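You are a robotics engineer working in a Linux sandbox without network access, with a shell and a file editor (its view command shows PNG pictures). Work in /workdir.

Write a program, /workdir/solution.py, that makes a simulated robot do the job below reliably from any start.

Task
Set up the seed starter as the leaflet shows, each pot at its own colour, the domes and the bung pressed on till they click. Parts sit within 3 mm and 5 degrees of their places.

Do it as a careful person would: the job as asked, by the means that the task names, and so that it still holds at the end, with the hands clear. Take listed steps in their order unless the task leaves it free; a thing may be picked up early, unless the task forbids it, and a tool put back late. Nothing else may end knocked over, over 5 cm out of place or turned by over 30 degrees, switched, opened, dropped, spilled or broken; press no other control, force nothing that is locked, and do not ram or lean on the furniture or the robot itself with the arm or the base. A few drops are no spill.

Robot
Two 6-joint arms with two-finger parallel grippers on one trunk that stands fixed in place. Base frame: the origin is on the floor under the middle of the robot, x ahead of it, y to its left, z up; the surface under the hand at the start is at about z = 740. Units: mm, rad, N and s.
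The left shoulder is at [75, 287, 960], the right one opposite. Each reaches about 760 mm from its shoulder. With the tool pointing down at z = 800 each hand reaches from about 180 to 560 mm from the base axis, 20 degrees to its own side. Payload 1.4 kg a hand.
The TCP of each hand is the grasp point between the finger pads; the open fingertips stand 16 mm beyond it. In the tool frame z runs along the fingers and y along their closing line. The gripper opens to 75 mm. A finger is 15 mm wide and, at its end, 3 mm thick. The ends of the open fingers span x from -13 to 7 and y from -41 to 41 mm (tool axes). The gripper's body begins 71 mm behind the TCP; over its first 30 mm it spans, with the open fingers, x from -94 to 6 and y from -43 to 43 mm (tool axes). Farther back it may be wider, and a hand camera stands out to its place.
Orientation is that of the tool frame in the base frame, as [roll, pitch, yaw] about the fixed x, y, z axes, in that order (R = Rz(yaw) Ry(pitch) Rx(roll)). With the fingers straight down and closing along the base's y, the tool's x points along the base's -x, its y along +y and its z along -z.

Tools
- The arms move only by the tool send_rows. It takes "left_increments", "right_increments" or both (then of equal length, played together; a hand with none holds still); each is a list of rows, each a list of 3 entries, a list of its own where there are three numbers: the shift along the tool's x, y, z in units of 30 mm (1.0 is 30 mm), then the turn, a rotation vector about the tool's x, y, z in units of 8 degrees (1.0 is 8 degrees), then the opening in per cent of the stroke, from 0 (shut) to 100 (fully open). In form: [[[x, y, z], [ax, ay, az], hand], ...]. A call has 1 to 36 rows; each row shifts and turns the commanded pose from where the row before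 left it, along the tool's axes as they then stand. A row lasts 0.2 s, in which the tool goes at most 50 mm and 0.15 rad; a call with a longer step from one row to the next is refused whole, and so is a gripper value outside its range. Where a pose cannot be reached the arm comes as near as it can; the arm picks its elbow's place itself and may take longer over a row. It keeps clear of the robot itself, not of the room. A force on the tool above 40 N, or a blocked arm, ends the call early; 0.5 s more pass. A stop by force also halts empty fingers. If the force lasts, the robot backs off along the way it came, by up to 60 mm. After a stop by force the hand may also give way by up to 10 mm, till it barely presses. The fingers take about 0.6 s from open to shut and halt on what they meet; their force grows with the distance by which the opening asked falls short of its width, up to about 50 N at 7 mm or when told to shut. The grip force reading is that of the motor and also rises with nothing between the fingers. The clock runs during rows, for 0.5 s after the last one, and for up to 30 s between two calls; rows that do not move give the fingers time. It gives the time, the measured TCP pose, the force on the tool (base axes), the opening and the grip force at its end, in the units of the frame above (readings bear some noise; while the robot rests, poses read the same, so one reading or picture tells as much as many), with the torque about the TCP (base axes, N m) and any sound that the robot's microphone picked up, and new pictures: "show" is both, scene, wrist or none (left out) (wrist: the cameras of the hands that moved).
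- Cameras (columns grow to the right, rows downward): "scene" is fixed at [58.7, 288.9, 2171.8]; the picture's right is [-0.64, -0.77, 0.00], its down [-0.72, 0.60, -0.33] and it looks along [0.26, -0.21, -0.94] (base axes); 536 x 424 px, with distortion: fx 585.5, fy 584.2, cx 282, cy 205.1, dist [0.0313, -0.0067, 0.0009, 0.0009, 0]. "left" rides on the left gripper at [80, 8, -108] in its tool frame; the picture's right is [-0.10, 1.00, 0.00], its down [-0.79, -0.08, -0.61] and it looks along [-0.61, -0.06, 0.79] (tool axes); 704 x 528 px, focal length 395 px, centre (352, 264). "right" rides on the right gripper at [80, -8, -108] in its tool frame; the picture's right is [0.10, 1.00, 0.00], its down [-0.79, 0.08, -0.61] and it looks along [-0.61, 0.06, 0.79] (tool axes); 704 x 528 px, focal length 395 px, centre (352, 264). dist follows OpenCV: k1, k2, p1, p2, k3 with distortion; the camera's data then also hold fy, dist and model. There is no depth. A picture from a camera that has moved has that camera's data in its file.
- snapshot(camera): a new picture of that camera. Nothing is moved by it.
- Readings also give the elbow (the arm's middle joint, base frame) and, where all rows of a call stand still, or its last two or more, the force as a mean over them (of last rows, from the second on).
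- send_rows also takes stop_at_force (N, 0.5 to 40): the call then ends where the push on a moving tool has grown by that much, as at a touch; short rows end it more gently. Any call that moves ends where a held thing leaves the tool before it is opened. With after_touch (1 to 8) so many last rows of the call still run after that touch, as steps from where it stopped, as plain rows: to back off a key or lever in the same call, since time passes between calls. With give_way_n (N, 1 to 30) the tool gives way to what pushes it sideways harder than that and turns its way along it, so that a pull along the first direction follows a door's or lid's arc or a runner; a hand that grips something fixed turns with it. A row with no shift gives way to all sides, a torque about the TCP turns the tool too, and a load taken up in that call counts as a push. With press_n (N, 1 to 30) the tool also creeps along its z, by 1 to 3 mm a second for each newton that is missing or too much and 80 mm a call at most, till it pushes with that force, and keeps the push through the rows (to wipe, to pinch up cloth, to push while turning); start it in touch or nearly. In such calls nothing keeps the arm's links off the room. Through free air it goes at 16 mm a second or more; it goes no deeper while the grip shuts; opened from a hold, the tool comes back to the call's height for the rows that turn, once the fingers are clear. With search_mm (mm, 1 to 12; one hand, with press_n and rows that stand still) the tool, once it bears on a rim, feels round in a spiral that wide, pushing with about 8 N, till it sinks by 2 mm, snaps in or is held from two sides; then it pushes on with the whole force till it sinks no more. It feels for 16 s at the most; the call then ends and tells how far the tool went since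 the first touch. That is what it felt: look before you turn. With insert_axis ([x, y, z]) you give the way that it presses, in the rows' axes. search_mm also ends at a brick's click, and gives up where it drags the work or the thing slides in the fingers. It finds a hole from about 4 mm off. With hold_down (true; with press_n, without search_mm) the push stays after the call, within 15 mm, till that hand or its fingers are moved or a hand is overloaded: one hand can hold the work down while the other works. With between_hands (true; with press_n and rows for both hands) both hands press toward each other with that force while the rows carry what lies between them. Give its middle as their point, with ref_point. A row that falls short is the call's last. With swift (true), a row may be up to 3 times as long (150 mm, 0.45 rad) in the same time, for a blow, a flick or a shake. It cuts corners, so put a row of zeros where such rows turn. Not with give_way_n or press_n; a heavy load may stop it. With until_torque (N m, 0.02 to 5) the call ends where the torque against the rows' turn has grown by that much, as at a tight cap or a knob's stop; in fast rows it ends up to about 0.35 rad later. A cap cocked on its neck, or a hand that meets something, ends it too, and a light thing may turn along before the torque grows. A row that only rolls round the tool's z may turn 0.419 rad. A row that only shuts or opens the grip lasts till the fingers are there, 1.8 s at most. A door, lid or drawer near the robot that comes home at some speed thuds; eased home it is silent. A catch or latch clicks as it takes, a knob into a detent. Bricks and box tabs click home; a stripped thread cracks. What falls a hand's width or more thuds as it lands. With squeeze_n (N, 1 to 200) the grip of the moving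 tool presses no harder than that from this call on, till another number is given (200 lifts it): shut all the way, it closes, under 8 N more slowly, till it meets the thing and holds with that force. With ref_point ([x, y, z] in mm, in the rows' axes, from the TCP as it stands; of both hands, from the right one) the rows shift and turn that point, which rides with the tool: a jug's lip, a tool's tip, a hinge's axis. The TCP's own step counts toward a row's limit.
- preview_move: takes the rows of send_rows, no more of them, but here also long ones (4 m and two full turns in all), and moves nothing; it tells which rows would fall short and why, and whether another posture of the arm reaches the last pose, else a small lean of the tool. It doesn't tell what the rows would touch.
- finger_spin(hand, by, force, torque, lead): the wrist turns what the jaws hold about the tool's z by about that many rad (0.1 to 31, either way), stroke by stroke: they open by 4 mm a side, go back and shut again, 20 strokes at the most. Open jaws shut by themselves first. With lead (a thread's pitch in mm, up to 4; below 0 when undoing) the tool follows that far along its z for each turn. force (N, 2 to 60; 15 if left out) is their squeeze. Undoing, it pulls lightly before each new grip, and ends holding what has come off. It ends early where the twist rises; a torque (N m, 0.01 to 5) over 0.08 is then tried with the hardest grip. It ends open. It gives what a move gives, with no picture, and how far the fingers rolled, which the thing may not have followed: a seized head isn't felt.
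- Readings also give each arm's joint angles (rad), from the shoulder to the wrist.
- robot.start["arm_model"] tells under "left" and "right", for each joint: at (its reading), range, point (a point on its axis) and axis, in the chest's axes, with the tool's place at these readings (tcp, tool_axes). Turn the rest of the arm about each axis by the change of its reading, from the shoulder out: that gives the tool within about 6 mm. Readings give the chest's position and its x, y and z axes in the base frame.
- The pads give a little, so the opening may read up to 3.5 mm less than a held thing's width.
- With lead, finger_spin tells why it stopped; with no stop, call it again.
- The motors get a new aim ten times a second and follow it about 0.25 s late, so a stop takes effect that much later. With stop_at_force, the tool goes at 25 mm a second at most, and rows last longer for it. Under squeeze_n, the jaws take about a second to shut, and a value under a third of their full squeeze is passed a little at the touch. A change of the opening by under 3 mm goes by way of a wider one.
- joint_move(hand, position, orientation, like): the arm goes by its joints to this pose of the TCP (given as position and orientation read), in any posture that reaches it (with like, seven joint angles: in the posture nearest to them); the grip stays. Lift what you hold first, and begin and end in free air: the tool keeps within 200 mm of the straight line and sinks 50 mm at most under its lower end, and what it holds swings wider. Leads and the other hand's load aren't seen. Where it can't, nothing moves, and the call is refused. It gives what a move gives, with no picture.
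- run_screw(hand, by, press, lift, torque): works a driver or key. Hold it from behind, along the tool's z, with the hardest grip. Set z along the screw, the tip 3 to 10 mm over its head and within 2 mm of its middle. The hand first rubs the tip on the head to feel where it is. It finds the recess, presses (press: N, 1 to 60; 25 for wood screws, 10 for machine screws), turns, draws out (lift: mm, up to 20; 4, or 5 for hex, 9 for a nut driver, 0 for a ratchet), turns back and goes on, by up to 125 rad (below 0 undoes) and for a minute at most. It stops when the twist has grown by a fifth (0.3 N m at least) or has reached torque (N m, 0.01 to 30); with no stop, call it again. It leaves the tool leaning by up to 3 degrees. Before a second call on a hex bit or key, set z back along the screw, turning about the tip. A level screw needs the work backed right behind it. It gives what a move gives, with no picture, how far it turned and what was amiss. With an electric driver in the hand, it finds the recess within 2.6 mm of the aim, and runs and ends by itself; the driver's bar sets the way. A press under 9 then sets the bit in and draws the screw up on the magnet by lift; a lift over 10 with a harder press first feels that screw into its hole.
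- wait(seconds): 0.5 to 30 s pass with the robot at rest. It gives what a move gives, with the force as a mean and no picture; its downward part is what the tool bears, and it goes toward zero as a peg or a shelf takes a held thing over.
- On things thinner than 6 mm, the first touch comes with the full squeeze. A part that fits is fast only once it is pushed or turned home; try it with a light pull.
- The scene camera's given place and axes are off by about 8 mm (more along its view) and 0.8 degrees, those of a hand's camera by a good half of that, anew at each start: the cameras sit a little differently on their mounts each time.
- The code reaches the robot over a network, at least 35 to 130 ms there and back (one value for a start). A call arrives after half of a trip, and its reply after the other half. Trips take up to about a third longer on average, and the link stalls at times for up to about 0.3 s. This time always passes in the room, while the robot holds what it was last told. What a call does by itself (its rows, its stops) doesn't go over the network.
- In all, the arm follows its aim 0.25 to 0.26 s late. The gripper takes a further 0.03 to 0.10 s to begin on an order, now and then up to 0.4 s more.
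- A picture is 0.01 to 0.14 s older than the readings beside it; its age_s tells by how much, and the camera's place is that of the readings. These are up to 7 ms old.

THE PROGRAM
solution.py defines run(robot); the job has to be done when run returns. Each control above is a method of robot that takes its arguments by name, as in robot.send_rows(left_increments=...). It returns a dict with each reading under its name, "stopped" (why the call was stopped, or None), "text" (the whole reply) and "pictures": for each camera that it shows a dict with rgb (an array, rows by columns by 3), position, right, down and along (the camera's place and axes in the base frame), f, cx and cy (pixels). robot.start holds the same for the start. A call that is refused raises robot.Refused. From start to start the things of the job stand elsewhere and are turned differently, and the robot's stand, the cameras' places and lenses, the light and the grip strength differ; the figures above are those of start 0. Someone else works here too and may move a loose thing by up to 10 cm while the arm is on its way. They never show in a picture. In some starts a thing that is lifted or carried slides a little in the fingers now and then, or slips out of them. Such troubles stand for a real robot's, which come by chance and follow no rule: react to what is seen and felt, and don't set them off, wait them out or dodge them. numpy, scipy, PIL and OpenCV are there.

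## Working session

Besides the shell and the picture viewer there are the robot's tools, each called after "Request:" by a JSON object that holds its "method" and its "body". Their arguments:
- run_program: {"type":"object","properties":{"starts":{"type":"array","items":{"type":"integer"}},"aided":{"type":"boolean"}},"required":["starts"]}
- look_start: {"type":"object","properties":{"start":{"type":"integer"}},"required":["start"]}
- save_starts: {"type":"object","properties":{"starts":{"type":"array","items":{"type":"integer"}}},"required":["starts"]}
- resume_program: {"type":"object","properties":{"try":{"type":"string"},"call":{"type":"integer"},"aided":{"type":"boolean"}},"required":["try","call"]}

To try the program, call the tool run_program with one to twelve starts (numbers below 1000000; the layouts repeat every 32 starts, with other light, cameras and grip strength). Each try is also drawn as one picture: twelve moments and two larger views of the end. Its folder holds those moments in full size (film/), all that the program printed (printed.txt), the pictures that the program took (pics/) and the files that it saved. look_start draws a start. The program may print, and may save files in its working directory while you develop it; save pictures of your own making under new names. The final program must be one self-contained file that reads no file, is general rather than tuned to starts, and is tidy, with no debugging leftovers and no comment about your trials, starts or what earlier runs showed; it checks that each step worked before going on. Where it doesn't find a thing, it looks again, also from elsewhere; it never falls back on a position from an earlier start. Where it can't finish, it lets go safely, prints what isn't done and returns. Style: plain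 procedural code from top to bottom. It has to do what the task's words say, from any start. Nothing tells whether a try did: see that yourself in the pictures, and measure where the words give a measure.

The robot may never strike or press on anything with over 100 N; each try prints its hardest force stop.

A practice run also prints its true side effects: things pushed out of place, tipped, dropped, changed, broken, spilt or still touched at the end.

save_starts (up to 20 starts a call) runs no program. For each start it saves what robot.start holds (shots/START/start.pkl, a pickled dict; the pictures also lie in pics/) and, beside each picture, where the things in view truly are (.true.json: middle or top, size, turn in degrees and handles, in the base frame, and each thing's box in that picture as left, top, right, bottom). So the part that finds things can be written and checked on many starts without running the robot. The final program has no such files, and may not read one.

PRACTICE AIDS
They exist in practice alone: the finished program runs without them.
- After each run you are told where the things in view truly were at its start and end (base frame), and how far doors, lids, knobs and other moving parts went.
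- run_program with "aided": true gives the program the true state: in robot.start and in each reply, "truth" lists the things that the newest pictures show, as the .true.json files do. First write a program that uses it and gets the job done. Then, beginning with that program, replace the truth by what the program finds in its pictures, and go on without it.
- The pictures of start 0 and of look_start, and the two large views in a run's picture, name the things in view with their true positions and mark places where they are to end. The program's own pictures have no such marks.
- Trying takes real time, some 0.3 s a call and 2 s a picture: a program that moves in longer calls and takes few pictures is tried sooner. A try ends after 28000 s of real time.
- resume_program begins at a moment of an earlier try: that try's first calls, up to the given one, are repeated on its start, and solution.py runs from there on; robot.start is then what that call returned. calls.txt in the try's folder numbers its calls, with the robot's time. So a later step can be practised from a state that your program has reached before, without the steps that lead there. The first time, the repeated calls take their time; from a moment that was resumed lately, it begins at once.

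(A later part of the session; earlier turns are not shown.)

Request:
{"method": "run_program", "body": {"starts": [60,61,62,63,64,65,66,67,68,69,70,71], "aided": true}}

```text
start 60: the program ran to its end; ended at 744 s after 415 calls; force stops 0; side effects: none; picture: runs/043_start60/film.png
truly, at the start (base frame, mm): seed starter trough middle [521.0, 53.0, 768.0], turned -92.0 degrees; water level float middle [450.0, -185.0, 787.0], turned -90.0 degrees; seed starter deck middle [590.0, 366.0, 762.0], turned -94.0 degrees; purple starter pot middle [460.0, 284.0, 772.0], turned -94.0 degrees; compost block middle [535.0, -145.0, 782.0], turned -90.0 degrees; orange starter pot middle [472.0, 463.0, 772.0], turned -94.0 degrees; compost block middle [535.0, -230.0, 782.0], turned -40.0 degrees; blue starter pot middle [466.0, 374.0, 772.0], turned -94.0 degrees; compost block middle [535.0, -315.0, 782.0], turned 10.0 degrees; seedling dome middle [623.0, -145.0, 780.0], turned -90.0 degrees; seedling dome middle [623.0, -230.0, 780.0], turned -90.0 degrees; seedling dome middle [623.0, -315.0, 780.0], turned -90.0 degrees; filler bung middle [450.0, -275.0, 761.0], turned -90.0 degrees; seed pot board middle [538.0, 369.0, 744.0], turned -94.0 degrees
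truly, at the end (base frame, mm): seed starter trough middle [521.0, 53.0, 768.0], turned -92.0 degrees; water level float middle [539.0, -53.0, 787.0], turned -80.0 degrees; seed starter deck middle [522.0, 52.0, 802.0], turned -92.0 degrees; purple starter pot middle [516.0, 147.0, 788.0], turned -136.0 degrees; compost block middle [516.0, 148.0, 802.0], turned -62.0 degrees; orange starter pot middle [514.0, 80.0, 788.0], turned -150.0 degrees; compost block middle [513.0, 80.0, 802.0], turned -24.0 degrees; blue starter pot middle [512.0, 15.0, 788.0], turned -132.0 degrees; compost block middle [513.0, 15.0, 802.0], turned 58.0 degrees; seedling dome middle [516.0, 147.0, 830.0], turned -62.0 degrees; seedling dome middle [514.0, 80.0, 830.0], turned -56.0 degrees; seedling dome middle [512.0, 15.0, 830.0], turned -48.0 degrees; filler bung middle [491.0, -52.0, 799.0], turned -43.0 degrees; orange t-shirt middle [271.0, 611.0, 751.0], its own corners (two of the hem, then the upper outer ends) [[390.0, 635.0, 753.0], [388.0, 570.0, 749.0], [302.0, 541.0, 749.0], [303.0, 684.0, 751.0]], the middle of its top edge [396.0, 614.0, 748.0], 27% lying open; seed pot board middle [538.0, 369.0, 744.0], turned -94.0 degrees; seed dome board middle [535.0, -230.0, 747.0], turned -90.0 degrees
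412 The seed starter is set up.
415 real time 1876

start 61: the program ran to its end; ended at 752 s after 412 calls; force stops 0; side effects: none; picture: runs/043_start61/film.png
truly, at the start (base frame, mm): seed starter trough middle [547.0, 60.0, 768.0], turned -91.0 degrees; water level float middle [450.0, -185.0, 787.0], turned -90.0 degrees; seed starter deck middle [584.0, 377.0, 762.0], turned -88.0 degrees; purple starter pot middle [464.0, 282.0, 772.0], turned -88.0 degrees; compost block middle [535.0, -145.0, 782.0], turned -90.0 degrees; orange starter pot middle [456.0, 462.0, 772.0], turned -88.0 degrees; compost block middle [535.0, -230.0, 782.0], turned -40.0 degrees; blue starter pot middle [460.0, 372.0, 772.0], turned -88.0 degrees; compost block middle [535.0, -315.0, 782.0], turned 10.0 degrees; seedling dome middle [623.0, -145.0, 780.0], turned -90.0 degrees; seedling dome middle [623.0, -230.0, 780.0], turned -90.0 degrees; seedling dome middle [623.0, -315.0, 780.0], turned -90.0 degrees; filler bung middle [450.0, -275.0, 761.0], turned -90.0 degrees; orange t-shirt middle [271.0, 611.0, 751.0], its own corners (two of the hem, then the upper outer ends) [[390.0, 635.0, 753.0], [388.0, 570.0, 749.0], [302.0, 541.0, 749.0], [303.0, 684.0, 751.0]], the middle of its top edge [396.0, 614.0, 748.0], 27% lying open; seed pot board middle [532.0, 375.0, 744.0], turned -88.0 degrees; seed dome board middle [535.0, -230.0, 747.0], turned -90.0 degrees
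truly, at the end (base frame, mm): seed starter trough middle [547.0, 60.0, 768.0], turned -91.0 degrees; water level float middle [565.0, -45.0, 787.0], turned -78.0 degrees; seed starter deck middle [548.0, 60.0, 802.0], turned -91.0 degrees; purple starter pot middle [542.0, 154.0, 788.0], turned -139.0 degrees; compost block middle [541.0, 153.0, 802.0], turned -48.0 degrees; orange starter pot middle [542.0, 89.0, 788.0], turned -142.0 degrees; compost block middle [541.0, 88.0, 802.0], turned -9.0 degrees; blue starter pot middle [540.0, 24.0, 788.0], turned -130.0 degrees; compost block middle [539.0, 23.0, 802.0], turned 46.0 degrees; seedling dome middle [542.0, 154.0, 830.0], turned -64.0 degrees; seedling dome middle [542.0, 89.0, 830.0], turned -58.0 degrees; seedling dome middle [540.0, 24.0, 830.0], turned -53.0 degrees; filler bung middle [518.0, -44.0, 799.0], turned -48.0 degrees; orange t-shirt middle [271.0, 611.0, 751.0], its own corners (two of the hem, then the upper outer ends) [[390.0, 635.0, 753.0], [388.0, 570.0, 749.0], [302.0, 541.0, 749.0], [303.0, 684.0, 751.0]], the middle of its top edge [396.0, 614.0, 748.0], 27% lying open; seed pot board middle [532.0, 375.0, 744.0], turned -88.0 degrees; seed dome board middle [535.0, -230.0, 747.0], turned -90.0 degrees
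409 The seed starter is set up.
412 real time 2025

start 62: the program ran to its end; ended at 748 s after 403 calls; force stops 0; side effects: none; picture: runs/043_start62/film.png
truly, at the start (base frame, mm): seed starter trough middle [549.0, 59.0, 768.0], turned -96.0 degrees; water level float middle [450.0, -185.0, 787.0], turned -90.0 degrees; seed starter deck middle [572.0, 371.0, 762.0], turned -91.0 degrees; purple starter pot middle [447.0, 283.0, 772.0], turned -91.0 degrees; compost block middle [535.0, -145.0, 782.0], turned -90.0 degrees; orange starter pot middle [450.0, 463.0, 772.0], turned -91.0 degrees; compost block middle [535.0, -230.0, 782.0], turned -40.0 degrees; blue starter pot middle [448.0, 373.0, 772.0], turned -91.0 degrees; compost block middle [535.0, -315.0, 782.0], turned 10.0 degrees; seedling dome middle [623.0, -145.0, 780.0], turned -90.0 degrees; seedling dome middle [623.0, -230.0, 780.0], turned -90.0 degrees; seedling dome middle [623.0, -315.0, 780.0], turned -90.0 degrees; filler bung middle [450.0, -275.0, 761.0], turned -90.0 degrees; seed dome board middle [535.0, -230.0, 747.0], turned -90.0 degrees
truly, at the end (base frame, mm): seed starter trough middle [549.0, 59.0, 768.0], turned -96.0 degrees; water level float middle [557.0, -47.0, 787.0], turned -79.0 degrees; seed starter deck middle [549.0, 58.0, 802.0], turned -96.0 degrees; purple starter pot middle [551.0, 153.0, 788.0], turned -140.0 degrees; compost block middle [551.0, 152.0, 802.0], turned -45.0 degrees; orange starter pot middle [543.0, 87.0, 788.0], turned -149.0 degrees; compost block middle [542.0, 87.0, 802.0], turned 3.0 degrees; blue starter pot middle [537.0, 23.0, 788.0], turned -140.0 degrees; compost block middle [536.0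, 24.0, 802.0], turned 39.0 degrees; seedling dome middle [551.0, 153.0, 830.0], turned -62.0 degrees; seedling dome middle [543.0, 87.0, 830.0], turned -58.0 degrees; seedling dome middle [537.0, 23.0, 830.0], turned -53.0 degrees; filler bung middle [510.0, -43.0, 799.0], turned -46.0 degrees; orange t-shirt middle [271.0, 611.0, 751.0], its own corners (two of the hem, then the upper outer ends) [[390.0, 635.0, 753.0], [388.0, 570.0, 749.0], [302.0, 541.0, 749.0], [303.0, 684.0, 751.0]], the middle of its top edge [396.0, 614.0, 748.0], 27% lying open; seed pot board middle [520.0, 372.0, 744.0], turned -91.0 degrees; seed dome board middle [535.0, -230.0, 747.0], turned -90.0 degrees
401 The seed starter is set up.
403 real time 2078

start 63: the program ran to its end; ended at 769 s after 413 calls; force stops 0; side effects: none; picture: runs/043_start63/film.png
truly, at the start (base frame, mm): seed starter trough middle [532.0, 62.0, 768.0], turned -84.0 degrees; water level float middle [446.0, -194.0, 787.0], turned -87.0 degrees; seed starter deck middle [584.0, 375.0, 762.0], turned -90.0 degrees; purple starter pot middle [460.0, 285.0, 772.0], turned -90.0 degrees; compost block middle [529.0, -149.0, 782.0], turned -87.0 degrees; orange starter pot middle [460.0, 465.0, 772.0], turned -90.0 degrees; compost block middle [533.0, -234.0, 782.0], turned -37.0 degrees; blue starter pot middle [460.0, 375.0, 772.0], turned -90.0 degrees; compost block middle [537.0, -319.0, 782.0], turned 13.0 degrees; seedling dome middle [617.0, -145.0, 780.0], turned -87.0 degrees; seedling dome middle [621.0, -230.0, 780.0], turned -87.0 degrees; seedling dome middle [625.0, -315.0, 780.0], turned -87.0 degrees; filler bung middle [450.0, -284.0, 761.0], turned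 -87.0 degrees; seed pot board middle [532.0, 375.0, 744.0], turned -90.0 degrees; seed dome board middle [533.0, -234.0, 747.0], turned -87.0 degrees
truly, at the end (base frame, mm): seed starter trough middle [532.0, 62.0, 768.0], turned -84.0 degrees; water level float middle [561.0, -40.0, 787.0], turned -67.0 degrees; seed starter deck middle [531.0, 61.0, 802.0], turned -84.0 degrees; purple starter pot middle [513.0, 156.0, 788.0], turned -130.0 degrees; compost block middle [513.0, 155.0, 802.0], turned -50.0 degrees; orange starter pot middle [521.0, 90.0, 788.0], turned -138.0 degrees; compost block middle [521.0, 90.0, 802.0], turned -8.0 degrees; blue starter pot middle [527.0, 23.0, 788.0], turned -132.0 degrees; compost block middle [527.0, 22.0, 802.0], turned 52.0 degrees; seedling dome middle [513.0, 156.0, 830.0], turned -57.0 degrees; seedling dome middle [521.0, 90.0, 830.0], turned -54.0 degrees; seedling dome middle [527.0, 23.0, 830.0], turned -53.0 degrees; filler bung middle [514.0, -46.0, 799.0], turned -34.0 degrees; orange t-shirt middle [271.0, 611.0, 751.0], its own corners (two of the hem, then the upper outer ends) [[390.0, 635.0, 753.0], [388.0, 570.0, 749.0], [302.0, 541.0, 749.0], [303.0, 684.0, 751.0]], the middle of its top edge [396.0, 614.0, 748.0], 27% lying open; seed pot board middle [532.0, 375.0, 744.0], turned -90.0 degrees; seed dome board middle [533.0, -234.0, 747.0], turned -87.0 degrees
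341 TRUTH dome [585.0, -241.0, 781.0] tilt 2 yaw -81.0 off by 84
342 TRUTH dome [580.0, -231.0, 780.0] tilt 0 yaw -82.0 off by 95
342 Trying again: the dome is not where it was.
410 The seed starter is set up.
413 real time 1989

start 64: the program ran to its end; ended at 774 s after 402 calls; force stops 0; side effects: none; picture: runs/043_start64/film.png
truly, at the start (base frame, mm): seed starter trough middle [559.0, 57.0, 768.0], turned -94.0 degrees; water level float middle [440.0, -189.0, 787.0], turned -92.0 degrees; seed starter deck middle [561.0, 360.0, 762.0], turned -89.0 degrees; purple starter pot middle [438.0, 268.0, 772.0], turned -89.0 degrees; compost block middle [526.0, -151.0, 782.0], turned -92.0 degrees; orange starter pot middle [436.0, 448.0, 772.0], turned -89.0 degrees; compost block middle [524.0, -236.0, 782.0], turned -42.0 degrees; blue starter pot middle [437.0, 358.0, 772.0], turned -89.0 degrees; compost block middle [521.0, -321.0, 782.0], turned 8.0 degrees; seedling dome middle [614.0, -154.0, 780.0], turned -92.0 degrees; seedling dome middle [612.0, -239.0, 780.0], turned -92.0 degrees; seedling dome middle [609.0, -324.0, 780.0], turned -92.0 degrees; filler bung middle [438.0, -279.0, 761.0], turned -92.0 degrees; seed pot board middle [509.0, 359.0, 744.0], turned -89.0 degrees; seed dome board middle [524.0, -236.0, 747.0], turned -92.0 degrees
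truly, at the end (base frame, mm): seed starter trough middle [559.0, 57.0, 768.0], turned -94.0 degrees; water level float middle [572.0, -49.0, 787.0], turned -82.0 degrees; seed starter deck middle [559.0, 56.0, 802.0], turned -94.0 degrees; purple starter pot middle [558.0, 151.0, 788.0], turned -132.0 degrees; compost block middle [559.0, 151.0, 802.0], turned -71.0 degrees; orange starter pot middle [554.0, 86.0, 788.0], turned -154.0 degrees; compost block middle [553.0, 87.0, 802.0], turned -25.0 degrees; blue starter pot middle [550.0, 20.0, 788.0], turned -133.0 degrees; compost block middle [549.0, 21.0, 802.0], turned 50.0 degrees; seedling dome middle [558.0, 151.0, 830.0], turned -70.0 degrees; seedling dome middle [554.0, 86.0, 830.0], turned -65.0 degrees; seedling dome middle [550.0, 20.0, 830.0], turned -57.0 degrees; filler bung middle [524.0, -46.0, 799.0], turned -40.0 degrees; orange t-shirt middle [271.0, 611.0, 751.0], its own corners (two of the hem, then the upper outer ends) [[390.0, 635.0, 753.0], [388.0, 570.0, 749.0], [302.0, 541.0, 749.0], [303.0, 684.0, 751.0]], the middle of its top edge [396.0, 614.0, 748.0], 27% lying open; seed pot board middle [509.0, 359.0, 744.0], turned -89.0 degrees; seed dome board middle [524.0, -236.0, 747.0], turned -92.0 degrees
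400 The seed starter is set up.
402 real time 1915

start 65: the program ran to its end; ended at 777 s after 407 calls; force stops 0; side effects: none; picture: runs/043_start65/film.png
truly, at the start (base frame, mm): seed starter trough middle [531.0, 50.0, 768.0], turned -89.0 degrees; water level float middle [450.0, -185.0, 787.0], turned -90.0 degrees; seed starter deck middle [571.0, 349.0, 762.0], turned -91.0 degrees; purple starter pot middle [446.0, 261.0, 772.0], turned -91.0 degrees; compost block middle [535.0, -145.0, 782.0], turned -90.0 degrees; orange starter pot middle [449.0, 441.0, 772.0], turned -91.0 degrees; compost block middle [535.0, -230.0, 782.0], turned -40.0 degrees; blue starter pot middle [447.0, 351.0, 772.0], turned -91.0 degrees; compost block middle [535.0, -315.0, 782.0], turned 10.0 degrees; seedling dome middle [623.0, -145.0, 780.0], turned -90.0 degrees; seedling dome middle [623.0, -230.0, 780.0], turned -90.0 degrees; seedling dome middle [623.0, -315.0, 780.0], turned -90.0 degrees; filler bung middle [450.0, -275.0, 761.0], turned -90.0 degrees; seed pot board middle [519.0, 350.0, 744.0], turned -91.0 degrees; seed dome board middle [535.0, -230.0, 747.0], turned -90.0 degrees
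truly, at the end (base frame, mm): seed starter trough middle [531.0, 50.0, 768.0], turned -89.0 degrees; water level float middle [554.0, -54.0, 787.0], turned -72.0 degrees; seed starter deck middle [532.0, 51.0, 802.0], turned -89.0 degrees; purple starter pot middle [521.0, 146.0, 788.0], turned -127.0 degrees; compost block middle [521.0, 146.0, 802.0], turned -58.0 degrees; orange starter pot middle [523.0, 80.0, 788.0], turned -135.0 degrees; compost block middle [523.0, 81.0, 802.0], turned -13.0 degrees; blue starter pot middle [524.0, 14.0, 788.0], turned -132.0 degrees; compost block middle [523.0, 13.0, 802.0], turned 52.0 degrees; seedling dome middle [521.0, 146.0, 830.0], turned -62.0 degrees; seedling dome middle [523.0, 80.0, 830.0], turned -59.0 degrees; seedling dome middle [524.0, 14.0, 830.0], turned -54.0 degrees; filler bung middle [506.0, -55.0, 799.0], turned -46.0 degrees; orange t-shirt middle [271.0, 611.0, 751.0], its own corners (two of the hem, then the upper outer ends) [[390.0, 635.0, 753.0], [388.0, 570.0, 749.0], [302.0, 541.0, 749.0], [303.0, 684.0, 751.0]], the middle of its top edge [396.0, 614.0, 748.0], 27% lying open; seed pot board middle [519.0, 350.0, 744.0], turned -91.0 degrees; seed dome board middle [535.0, -230.0, 747.0], turned -90.0 degrees
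168 TRUTH block [494.0, -162.0, 782.0] tilt 0 yaw -87.0 off by 43
169 Trying again: the block is not where it was.
405 The seed starter is set up.
407 real time 1956

start 66: the program ran to its end; ended at 749 s after 406 calls; force stops 0; side effects: none; picture: runs/043_start66/film.png
truly, at the start (base frame, mm): seed starter trough middle [549.0, 70.0, 768.0], turned -91.0 degrees; water level float middle [450.0, -185.0, 787.0], turned -90.0 degrees; seed starter deck middle [597.0, 387.0, 762.0], turned -86.0 degrees; purple starter pot middle [480.0, 289.0, 772.0], turned -86.0 degrees; compost block middle [535.0, -145.0, 782.0], turned -90.0 degrees; orange starter pot middle [467.0, 468.0, 772.0], turned -86.0 degrees; compost block middle [535.0, -230.0, 782.0], turned -40.0 degrees; blue starter pot middle [474.0, 379.0, 772.0], turned -86.0 degrees; compost block middle [535.0, -315.0, 782.0], turned 10.0 degrees; seedling dome middle [623.0, -145.0, 780.0], turned -90.0 degrees; seedling dome middle [623.0, -230.0, 780.0], turned -90.0 degrees; seedling dome middle [623.0, -315.0, 780.0], turned -90.0 degrees; filler bung middle [450.0, -275.0, 761.0], turned -90.0 degrees; seed dome board middle [535.0, -230.0, 747.0], turned -90.0 degrees; seed pot board middle [545.0, 384.0, 744.0], turned -86.0 degrees
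truly, at the end (base frame, mm): seed starter trough middle [549.0, 70.0, 768.0], turned -91.0 degrees; water level float middle [568.0, -35.0, 787.0], turned -79.0 degrees; seed starter deck middle [549.0, 69.0, 802.0], turned -91.0 degrees; purple starter pot middle [542.0, 163.0, 788.0], turned -125.0 degrees; compost block middle [542.0, 164.0, 802.0], turned -63.0 degrees; orange starter pot middle [542.0, 98.0, 788.0], turned -135.0 degrees; compost block middle [543.0, 97.0, 802.0], turned -12.0 degrees; blue starter pot middle [540.0, 32.0, 788.0], turned -163.0 degrees; compost block middle [539.0, 32.0, 802.0], turned -7.0 degrees; seedling dome middle [542.0, 163.0, 830.0], turned -61.0 degrees; seedling dome middle [542.0, 98.0, 830.0], turned -57.0 degrees; seedling dome middle [540.0, 32.0, 830.0], turned -90.0 degrees; filler bung middle [520.0, -36.0, 799.0], turned -37.0 degrees; orange t-shirt middle [271.0, 611.0, 751.0], its own corners (two of the hem, then the upper outer ends) [[390.0, 635.0, 753.0], [388.0, 570.0, 749.0], [302.0, 541.0, 749.0], [303.0, 684.0, 751.0]], the middle of its top edge [396.0, 614.0, 748.0], 27% lying open; seed pot board middle [545.0, 384.0, 744.0], turned -86.0 degrees; seed dome board middle [535.0, -230.0, 747.0], turned -90.0 degrees
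403 The seed starter is set up.
406 real time 1860

start 67: the program ran to its end; ended at 783 s after 425 calls; force stops 0; side effects: none; picture: runs/043_start67/film.png
truly, at the start (base frame, mm): seed starter trough middle [554.0, 58.0, 768.0], turned -92.0 degrees; water level float middle [449.0, -191.0, 787.0], turned -87.0 degrees; seed starter deck middle [570.0, 365.0, 762.0], turned -87.0 degrees; purple starter pot middle [451.0, 269.0, 772.0], turned -87.0 degrees; compost block middle [532.0, -146.0, 782.0], turned -87.0 degrees; orange starter pot middle [441.0, 448.0, 772.0], turned -87.0 degrees; compost block middle [537.0, -231.0, 782.0], turned -37.0 degrees; blue starter pot middle [446.0, 358.0, 772.0], turned -87.0 degrees; compost block middle [542.0, -316.0, 782.0], turned 13.0 degrees; seedling dome middle [619.0, -141.0, 780.0], turned -87.0 degrees; seedling dome middle [624.0, -226.0, 780.0], turned -87.0 degrees; seedling dome middle [629.0, -310.0, 780.0], turned -87.0 degrees; filler bung middle [454.0, -281.0, 761.0], turned -87.0 degrees; orange t-shirt middle [271.0, 611.0, 751.0], its own corners (two of the hem, then the upper outer ends) [[390.0, 635.0, 753.0], [388.0, 570.0, 749.0], [302.0, 541.0, 749.0], [303.0, 684.0, 751.0]], the middle of its top edge [396.0, 614.0, 748.0], 27% lying open; seed pot board middle [518.0, 362.0, 744.0], turned -87.0 degrees
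truly, at the end (base frame, mm): seed starter trough middle [554.0, 58.0, 768.0], turned -92.0 degrees; water level float middle [572.0, -48.0, 787.0], turned -77.0 degrees; seed starter deck middle [554.0, 57.0, 802.0], turned -92.0 degrees; purple starter pot middle [550.0, 153.0, 788.0], turned -124.0 degrees; compost block middle [550.0, 154.0, 802.0], turned -58.0 degrees; orange starter pot middle [547.0, 86.0, 788.0], turned -138.0 degrees; compost block middle [546.0, 87.0, 802.0], turned -23.0 degrees; blue starter pot middle [545.0, 20.0, 788.0], turned -130.0 degrees; compost block middle [544.0, 20.0, 802.0], turned 46.0 degrees; seedling dome middle [550.0, 153.0, 830.0], turned -59.0 degrees; seedling dome middle [547.0, 86.0, 830.0], turned -55.0 degrees; seedling dome middle [545.0, 20.0, 830.0], turned -51.0 degrees; filler bung middle [523.0, -47.0, 799.0], turned -35.0 degrees; orange t-shirt middle [271.0, 611.0, 751.0], its own corners (two of the hem, then the upper outer ends) [[390.0, 635.0, 753.0], [388.0, 570.0, 749.0], [302.0, 541.0, 749.0], [303.0, 684.0, 751.0]], the middle of its top edge [396.0, 614.0, 748.0], 27% lying open; seed pot board middle [518.0, 362.0, 744.0], turned -87.0 degrees; seed dome board middle [537.0, -231.0, 747.0], turned -87.0 degrees
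86 Trying again: the deck is not down in its seat.
422 The seed starter is set up.
425 real time 2180

start 68: the program ran to its end; ended at 746 s after 406 calls; force stops 0; side effects: none; picture: runs/043_start68/film.png
truly, at the start (base frame, mm): seed starter trough middle [521.0, 62.0, 768.0], turned -94.0 degrees; water level float middle [447.0, -197.0, 787.0], turned -89.0 degrees; seed starter deck middle [581.0, 377.0, 762.0], turned -90.0 degrees; purple starter pot middle [457.0, 286.0, 772.0], turned -90.0 degrees; compost block middle [531.0, -156.0, 782.0], turned -89.0 degrees; orange starter pot middle [456.0, 466.0, 772.0], turned -90.0 degrees; compost block middle [532.0, -241.0, 782.0], turned -39.0 degrees; blue starter pot middle [457.0, 376.0, 772.0], turned -90.0 degrees; compost block middle [534.0, -326.0, 782.0], turned 11.0 degrees; seedling dome middle [619.0, -155.0, 780.0], turned -89.0 degrees; seedling dome middle [620.0, -240.0, 780.0], turned -89.0 degrees; seedling dome middle [621.0, -325.0, 780.0], turned -89.0 degrees; filler bung middle [448.0, -287.0, 761.0], turned -89.0 degrees; orange t-shirt middle [271.0, 611.0, 751.0], its own corners (two of the hem, then the upper outer ends) [[390.0, 635.0, 753.0], [388.0, 570.0, 749.0], [302.0, 541.0, 749.0], [303.0, 684.0, 751.0]], the middle of its top edge [396.0, 614.0, 748.0], 27% lying open; seed dome board middle [532.0, -241.0, 747.0], turned -89.0 degrees; seed pot board middle [529.0, 377.0, 744.0], turned -90.0 degrees
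truly, at the end (base frame, mm): seed starter trough middle [521.0, 62.0, 768.0], turned -94.0 degrees; water level float middle [534.0, -44.0, 787.0], turned -76.0 degrees; seed starter deck middle [521.0, 61.0, 802.0], turned -94.0 degrees; purple starter pot middle [519.0, 155.0, 788.0], turned -130.0 degrees; compost block middle [519.0, 157.0, 802.0], turned -59.0 degrees; orange starter pot middle [516.0, 91.0, 788.0], turned -159.0 degrees; compost block middle [515.0, 90.0, 802.0], turned -5.0 degrees; blue starter pot middle [510.0, 24.0, 788.0], turned -125.0 degrees; compost block middle [511.0, 23.0, 802.0], turned 95.0 degrees; seedling dome middle [519.0, 155.0, 830.0], turned -59.0 degrees; seedling dome middle [516.0, 91.0, 830.0], turned -55.0 degrees; seedling dome middle [510.0, 24.0, 830.0], turned -30.0 degrees; filler bung middle [487.0, -42.0, 799.0], turned -42.0 degrees; orange t-shirt middle [271.0, 611.0, 751.0], its own corners (two of the hem, then the upper outer ends) [[390.0, 635.0, 753.0], [388.0, 570.0, 749.0], [302.0, 541.0, 749.0], [303.0, 684.0, 751.0]], the middle of its top edge [396.0, 614.0, 748.0], 27% lying open; seed pot board middle [529.0, 377.0, 744.0], turned -90.0 degrees; seed dome board middle [532.0, -241.0, 747.0], turned -89.0 degrees
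404 The seed starter is set up.
406 real time 1905

start 69: the program ran to its end; ended at 762 s after 405 calls; force stops 0; side effects: none; picture: runs/043_start69/film.png
truly, at the start (base frame, mm): seed starter trough middle [552.0, 67.0, 768.0], turned -92.0 degrees; water level float middle [450.0, -185.0, 787.0], turned -90.0 degrees; seed starter deck middle [592.0, 369.0, 762.0], turned -90.0 degrees; purple starter pot middle [468.0, 279.0, 772.0], turned -90.0 degrees; compost block middle [535.0, -145.0, 782.0], turned -90.0 degrees; orange starter pot middle [468.0, 459.0, 772.0], turned -90.0 degrees; compost block middle [535.0, -230.0, 782.0], turned -40.0 degrees; blue starter pot middle [468.0, 369.0, 772.0], turned -90.0 degrees; compost block middle [535.0, -315.0, 782.0], turned 10.0 degrees; seedling dome middle [623.0, -145.0, 780.0], turned -90.0 degrees; seedling dome middle [623.0, -230.0, 780.0], turned -90.0 degrees; seedling dome middle [623.0, -315.0, 780.0], turned -90.0 degrees; filler bung middle [450.0, -275.0, 761.0], turned -90.0 degrees; seed dome board middle [535.0, -230.0, 747.0], turned -90.0 degrees; seed pot board middle [540.0, 369.0, 744.0], turned -90.0 degrees
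truly, at the end (base frame, mm): seed starter trough middle [552.0, 67.0, 768.0], turned -92.0 degrees; water level float middle [568.0, -39.0, 787.0], turned -79.0 degrees; seed starter deck middle [552.0, 66.0, 802.0], turned -92.0 degrees; purple starter pot middle [547.0, 161.0, 788.0], turned -131.0 degrees; compost block middle [547.0, 161.0, 802.0], turned -72.0 degrees; orange starter pot middle [544.0, 95.0, 788.0], turned -142.0 degrees; compost block middle [545.0, 95.0, 802.0], turned -10.0 degrees; blue starter pot middle [544.0, 30.0, 788.0], turned -140.0 degrees; compost block middle [544.0, 29.0, 802.0], turned 36.0 degrees; seedling dome middle [547.0, 161.0, 830.0], turned -63.0 degrees; seedling dome middle [544.0, 95.0, 830.0], turned -58.0 degrees; seedling dome middle [544.0, 30.0, 830.0], turned -56.0 degrees; filler bung middle [522.0, -38.0, 799.0], turned -36.0 degrees; seed pot board middle [540.0, 369.0, 744.0], turned -90.0 degrees; seed dome board middle [535.0, -230.0, 747.0], turned -90.0 degrees
403 The seed starter is set up.
405 real time 1890

start 70: the program ran to its end; ended at 737 s after 391 calls; force stops 0; side effects: none; picture: runs/043_start70/film.png
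truly, at the start (base frame, mm): seed starter trough middle [555.0, 66.0, 768.0], turned -91.0 degrees; water level float middle [452.0, -186.0, 787.0], turned -92.0 degrees; seed starter deck middle [577.0, 381.0, 762.0], turned -89.0 degrees; purple starter pot middle [454.0, 289.0, 772.0], turned -89.0 degrees; compost block middle [538.0, -148.0, 782.0], turned -92.0 degrees; orange starter pot middle [451.0, 469.0, 772.0], turned -89.0 degrees; compost block middle [535.0, -233.0, 782.0], turned -42.0 degrees; blue starter pot middle [453.0, 379.0, 772.0], turned -89.0 degrees; compost block middle [532.0, -318.0, 782.0], turned 8.0 degrees; seedling dome middle [626.0, -151.0, 780.0], turned -92.0 degrees; seedling dome middle [623.0, -236.0, 780.0], turned -92.0 degrees; seedling dome middle [620.0, -321.0, 780.0], turned -92.0 degrees; filler bung middle [449.0, -275.0, 761.0], turned -92.0 degrees; seed pot board middle [525.0, 380.0, 744.0], turned -89.0 degrees
truly, at the end (base frame, mm): seed starter trough middle [555.0, 66.0, 768.0], turned -91.0 degrees; water level float middle [573.0, -39.0, 787.0], turned -82.0 degrees; seed starter deck middle [554.0, 65.0, 802.0], turned -91.0 degrees; purple starter pot middle [546.0, 160.0, 788.0], turned -141.0 degrees; compost block middle [546.0, 161.0, 802.0], turned -56.0 degrees; orange starter pot middle [546.0, 93.0, 788.0], turned -143.0 degrees; compost block middle [545.0, 93.0, 802.0], turned -11.0 degrees; blue starter pot middle [545.0, 29.0, 788.0], turned -140.0 degrees; compost block middle [545.0, 31.0, 802.0], turned 29.0 degrees; seedling dome middle [546.0, 160.0, 830.0], turned -64.0 degrees; seedling dome middle [546.0, 93.0, 830.0], turned -59.0 degrees; seedling dome middle [545.0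, 29.0, 830.0], turned -67.0 degrees; filler bung middle [525.0, -39.0, 799.0], turned -49.0 degrees; orange t-shirt middle [271.0, 611.0, 751.0], its own corners (two of the hem, then the upper outer ends) [[390.0, 635.0, 753.0], [388.0, 570.0, 749.0], [302.0, 541.0, 749.0], [303.0, 684.0, 751.0]], the middle of its top edge [396.0, 614.0, 748.0], 27% lying open; seed pot board middle [525.0, 380.0, 744.0], turned -89.0 degrees; seed dome board middle [535.0, -233.0, 747.0], turned -92.0 degrees
389 The seed starter is set up.
391 real time 1852

start 71: the program ran to its end; ended at 760 s after 412 calls; force stops 0; side effects: none; picture: runs/043_start71/film.png
truly, at the start (base frame, mm): seed starter trough middle [553.0, 63.0, 768.0], turned -92.0 degrees; water level float middle [450.0, -185.0, 787.0], turned -90.0 degrees; seed starter deck middle [590.0, 379.0, 762.0], turned -88.0 degrees; purple starter pot middle [468.0, 285.0, 772.0], turned -88.0 degrees; compost block middle [535.0, -145.0, 782.0], turned -90.0 degrees; orange starter pot middle [463.0, 465.0, 772.0], turned -88.0 degrees; compost block middle [535.0, -230.0, 782.0], turned -40.0 degrees; blue starter pot middle [466.0, 375.0, 772.0], turned -88.0 degrees; compost block middle [535.0, -315.0, 782.0], turned 10.0 degrees; seedling dome middle [623.0, -145.0, 780.0], turned -90.0 degrees; seedling dome middle [623.0, -230.0, 780.0], turned -90.0 degrees; seedling dome middle [623.0, -315.0, 780.0], turned -90.0 degrees; filler bung middle [450.0, -275.0, 761.0], turned -90.0 degrees; seed dome board middle [535.0, -230.0, 747.0], turned -90.0 degrees
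truly, at the end (base frame, mm): seed starter trough middle [553.0, 63.0, 768.0], turned -92.0 degrees; water level float middle [569.0, -42.0, 787.0], turned -72.0 degrees; seed starter deck middle [553.0, 62.0, 802.0], turned -92.0 degrees; purple starter pot middle [547.0, 156.0, 788.0], turned -128.0 degrees; compost block middle [548.0, 157.0, 802.0], turned -63.0 degrees; orange starter pot middle [546.0, 92.0, 788.0], turned -142.0 degrees; compost block middle [545.0, 92.0, 802.0], turned -25.0 degrees; blue starter pot middle [545.0, 25.0, 788.0], turned -137.0 degrees; compost block middle [545.0, 26.0, 802.0], turned 45.0 degrees; seedling dome middle [547.0, 156.0, 830.0], turned -63.0 degrees; seedling dome middle [546.0, 92.0, 830.0], turned -59.0 degrees; seedling dome middle [545.0, 25.0, 830.0], turned -61.0 degrees; filler bung middle [521.0, -42.0, 799.0], turned -47.0 degrees; orange t-shirt middle [271.0, 611.0, 751.0], its own corners (two of the hem, then the upper outer ends) [[390.0, 635.0, 753.0], [388.0, 570.0, 749.0], [302.0, 541.0, 749.0], [303.0, 684.0, 751.0]], the middle of its top edge [396.0, 614.0, 748.0], 27% lying open; seed pot board middle [538.0, 377.0, 744.0], turned -88.0 degrees; seed dome board middle [535.0, -230.0, 747.0], turned -90.0 degrees
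410 The seed starter is set up.
412 real time 2129
```

```bash
cd /workdir && ls && ls runs | tail -30 && cat dev/build.sh && grep -n -i -B12 -A12 "not down" runs/043_start67/trace.txt | head -120
```

```text
__pycache__
dev
pics
runs
shots
solution.py
src
start0
036_start47
036_start48
036_start49
036_start50
036_start51
036_start52
036_start53
036_start54
036_start55
036_start56
036_start57
037_start57
038_start57
039_start57
040_start57
041_start58
041_start59
042_start57
043_start60
043_start61
043_start62
043_start63
043_start64
043_start65
043_start66
043_start67
043_start68
043_start69
043_start70
043_start71
#!/bin/bash
# build.sh [dev main files...]
cd /workdir
if [ $# -gt 0 ]; then cat src/*.py dev/hooks.py "$@" > solution.py; else cat src/*.py > solution.py; fi
python3 -m py_compile solution.py && wc -l solution.py
157-  fit v081_left 0.3s trough:1.00/44/1.5 float:1.00/27/2.0 deck:0.79/417/0.0
158-  fit v082_right 1.0sR trough:0.89/116/0.6 blue:0.48/39/0.6 block 1:0.51/13/0.6 float:0.67/21/0.6 deck:0.72/245/0.6
159-  find_in blue 0.1s [445.7 358.7 748. ] False 0.48 39 0.83 -> [445.7 358.7 748. ] False 0.48 share 0.83 
160-  held deck change [-0.  0.  0.] [-0.  0. -0.] open 15.4 share 0.78 
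161- 83 lower 9.7 moved [-2.   2.5 -8. ] dq [-2.1 13.7  2.8 -0.3 -0.1 -0.3] F [-6.3, 3.0, -0.2]
162- 84 lower 4.7 moved [ 0.2 -0.3 -0.2] dq [ 0.6  1.2 -1.2 -0.5  0.7 -0.1] F [-1.5, 1.6, 0.5]
163-  fit v085_left 0.2s trough:0.90/63/1.0 float:1.00/33/1.1 deck:0.89/372/0.1
164-  fit v086_right 0.3s trough:0.91/126/0.1 blue:0.58/38/0.0 float:0.76/23/0.1 deck:0.76/198/0.3
165-  find_in blue 0.1s [445.7 358.7 748. ] False 0.58 38 0.83 -> [445.7 358.7 748. ] False 0.58 share 0.83 
166-  held deck change [ 0. -0. -0.] [0. 0. 0.] open 15.4 share 0.63 
167-  seat miss 5.6 deck [-0.3  0.9  4.6] rot [0.3 0.4 0.1] 0.76/198
168-  vs truth: deck [-1.5  0.1 -0.1] tilt 0.5/0 yaw 0.1; trough [-1.3 -0.7  0.3] tilt 0.1/0 yaw -0.0
169:Trying again: the deck is not down in its seat.
170-== checkpoint held86 call 86 time 164.1 real 509
171- 87 move left [542.  54. 870.] err [-1.1  0.  -5.9] [ 0.3  0.6 -0. ] elb 0.84
172-  fit v088_left 0.3s trough:0.84/42/1.2 float:0.53/20/1.4 deck:0.85/425/0.0
173-  fit v089_right 0.5s trough:0.92/140/0.2 float:0.51/32/0.2 deck:0.87/237/0.3
174-  held deck change [-0.1 -0.   0. ] [-0. -0. -0.] open 15.4 share 0.73 
175- 90 ease deck [-3.   2.  10.8] -> [ 0.3  1.3 -1.6] [0.1 0.1 0.2] --+-.. F [8.8, -5.4, -0.7]
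176-  fit v091_left 0.2s trough:0.94/34/1.0 float:0.27/14/1.2 deck:0.83/425/0.1
177-  fit v092_right 0.3s trough:0.93/133/0.4 orange:0.47/33/0.4 float:0.50/23/0.3 deck:0.86/243/0.4
178-  find_in orange 0.1s [441.  448.8 747.8] False 0.47 33 0.81 -> [441.  448.8 747.8] False 0.47 share 0.81 
179-  held deck change [ 0.1 -0.  -0. ] [ 0. -0.  0.] open 15.4 share 0.76 
180- 93 lower 9.5 moved [-0.9  1.6 -6.2] dq [-1.7 11.7  0.1  0.3  0.1  0.2] F [-0.1, -0.6, -0.1]
181- 94 feel 5 [ 0.2  1.5 36.4] -> [-10.    5.5  17.6] F [0.2, 0.5, -1.5]
```

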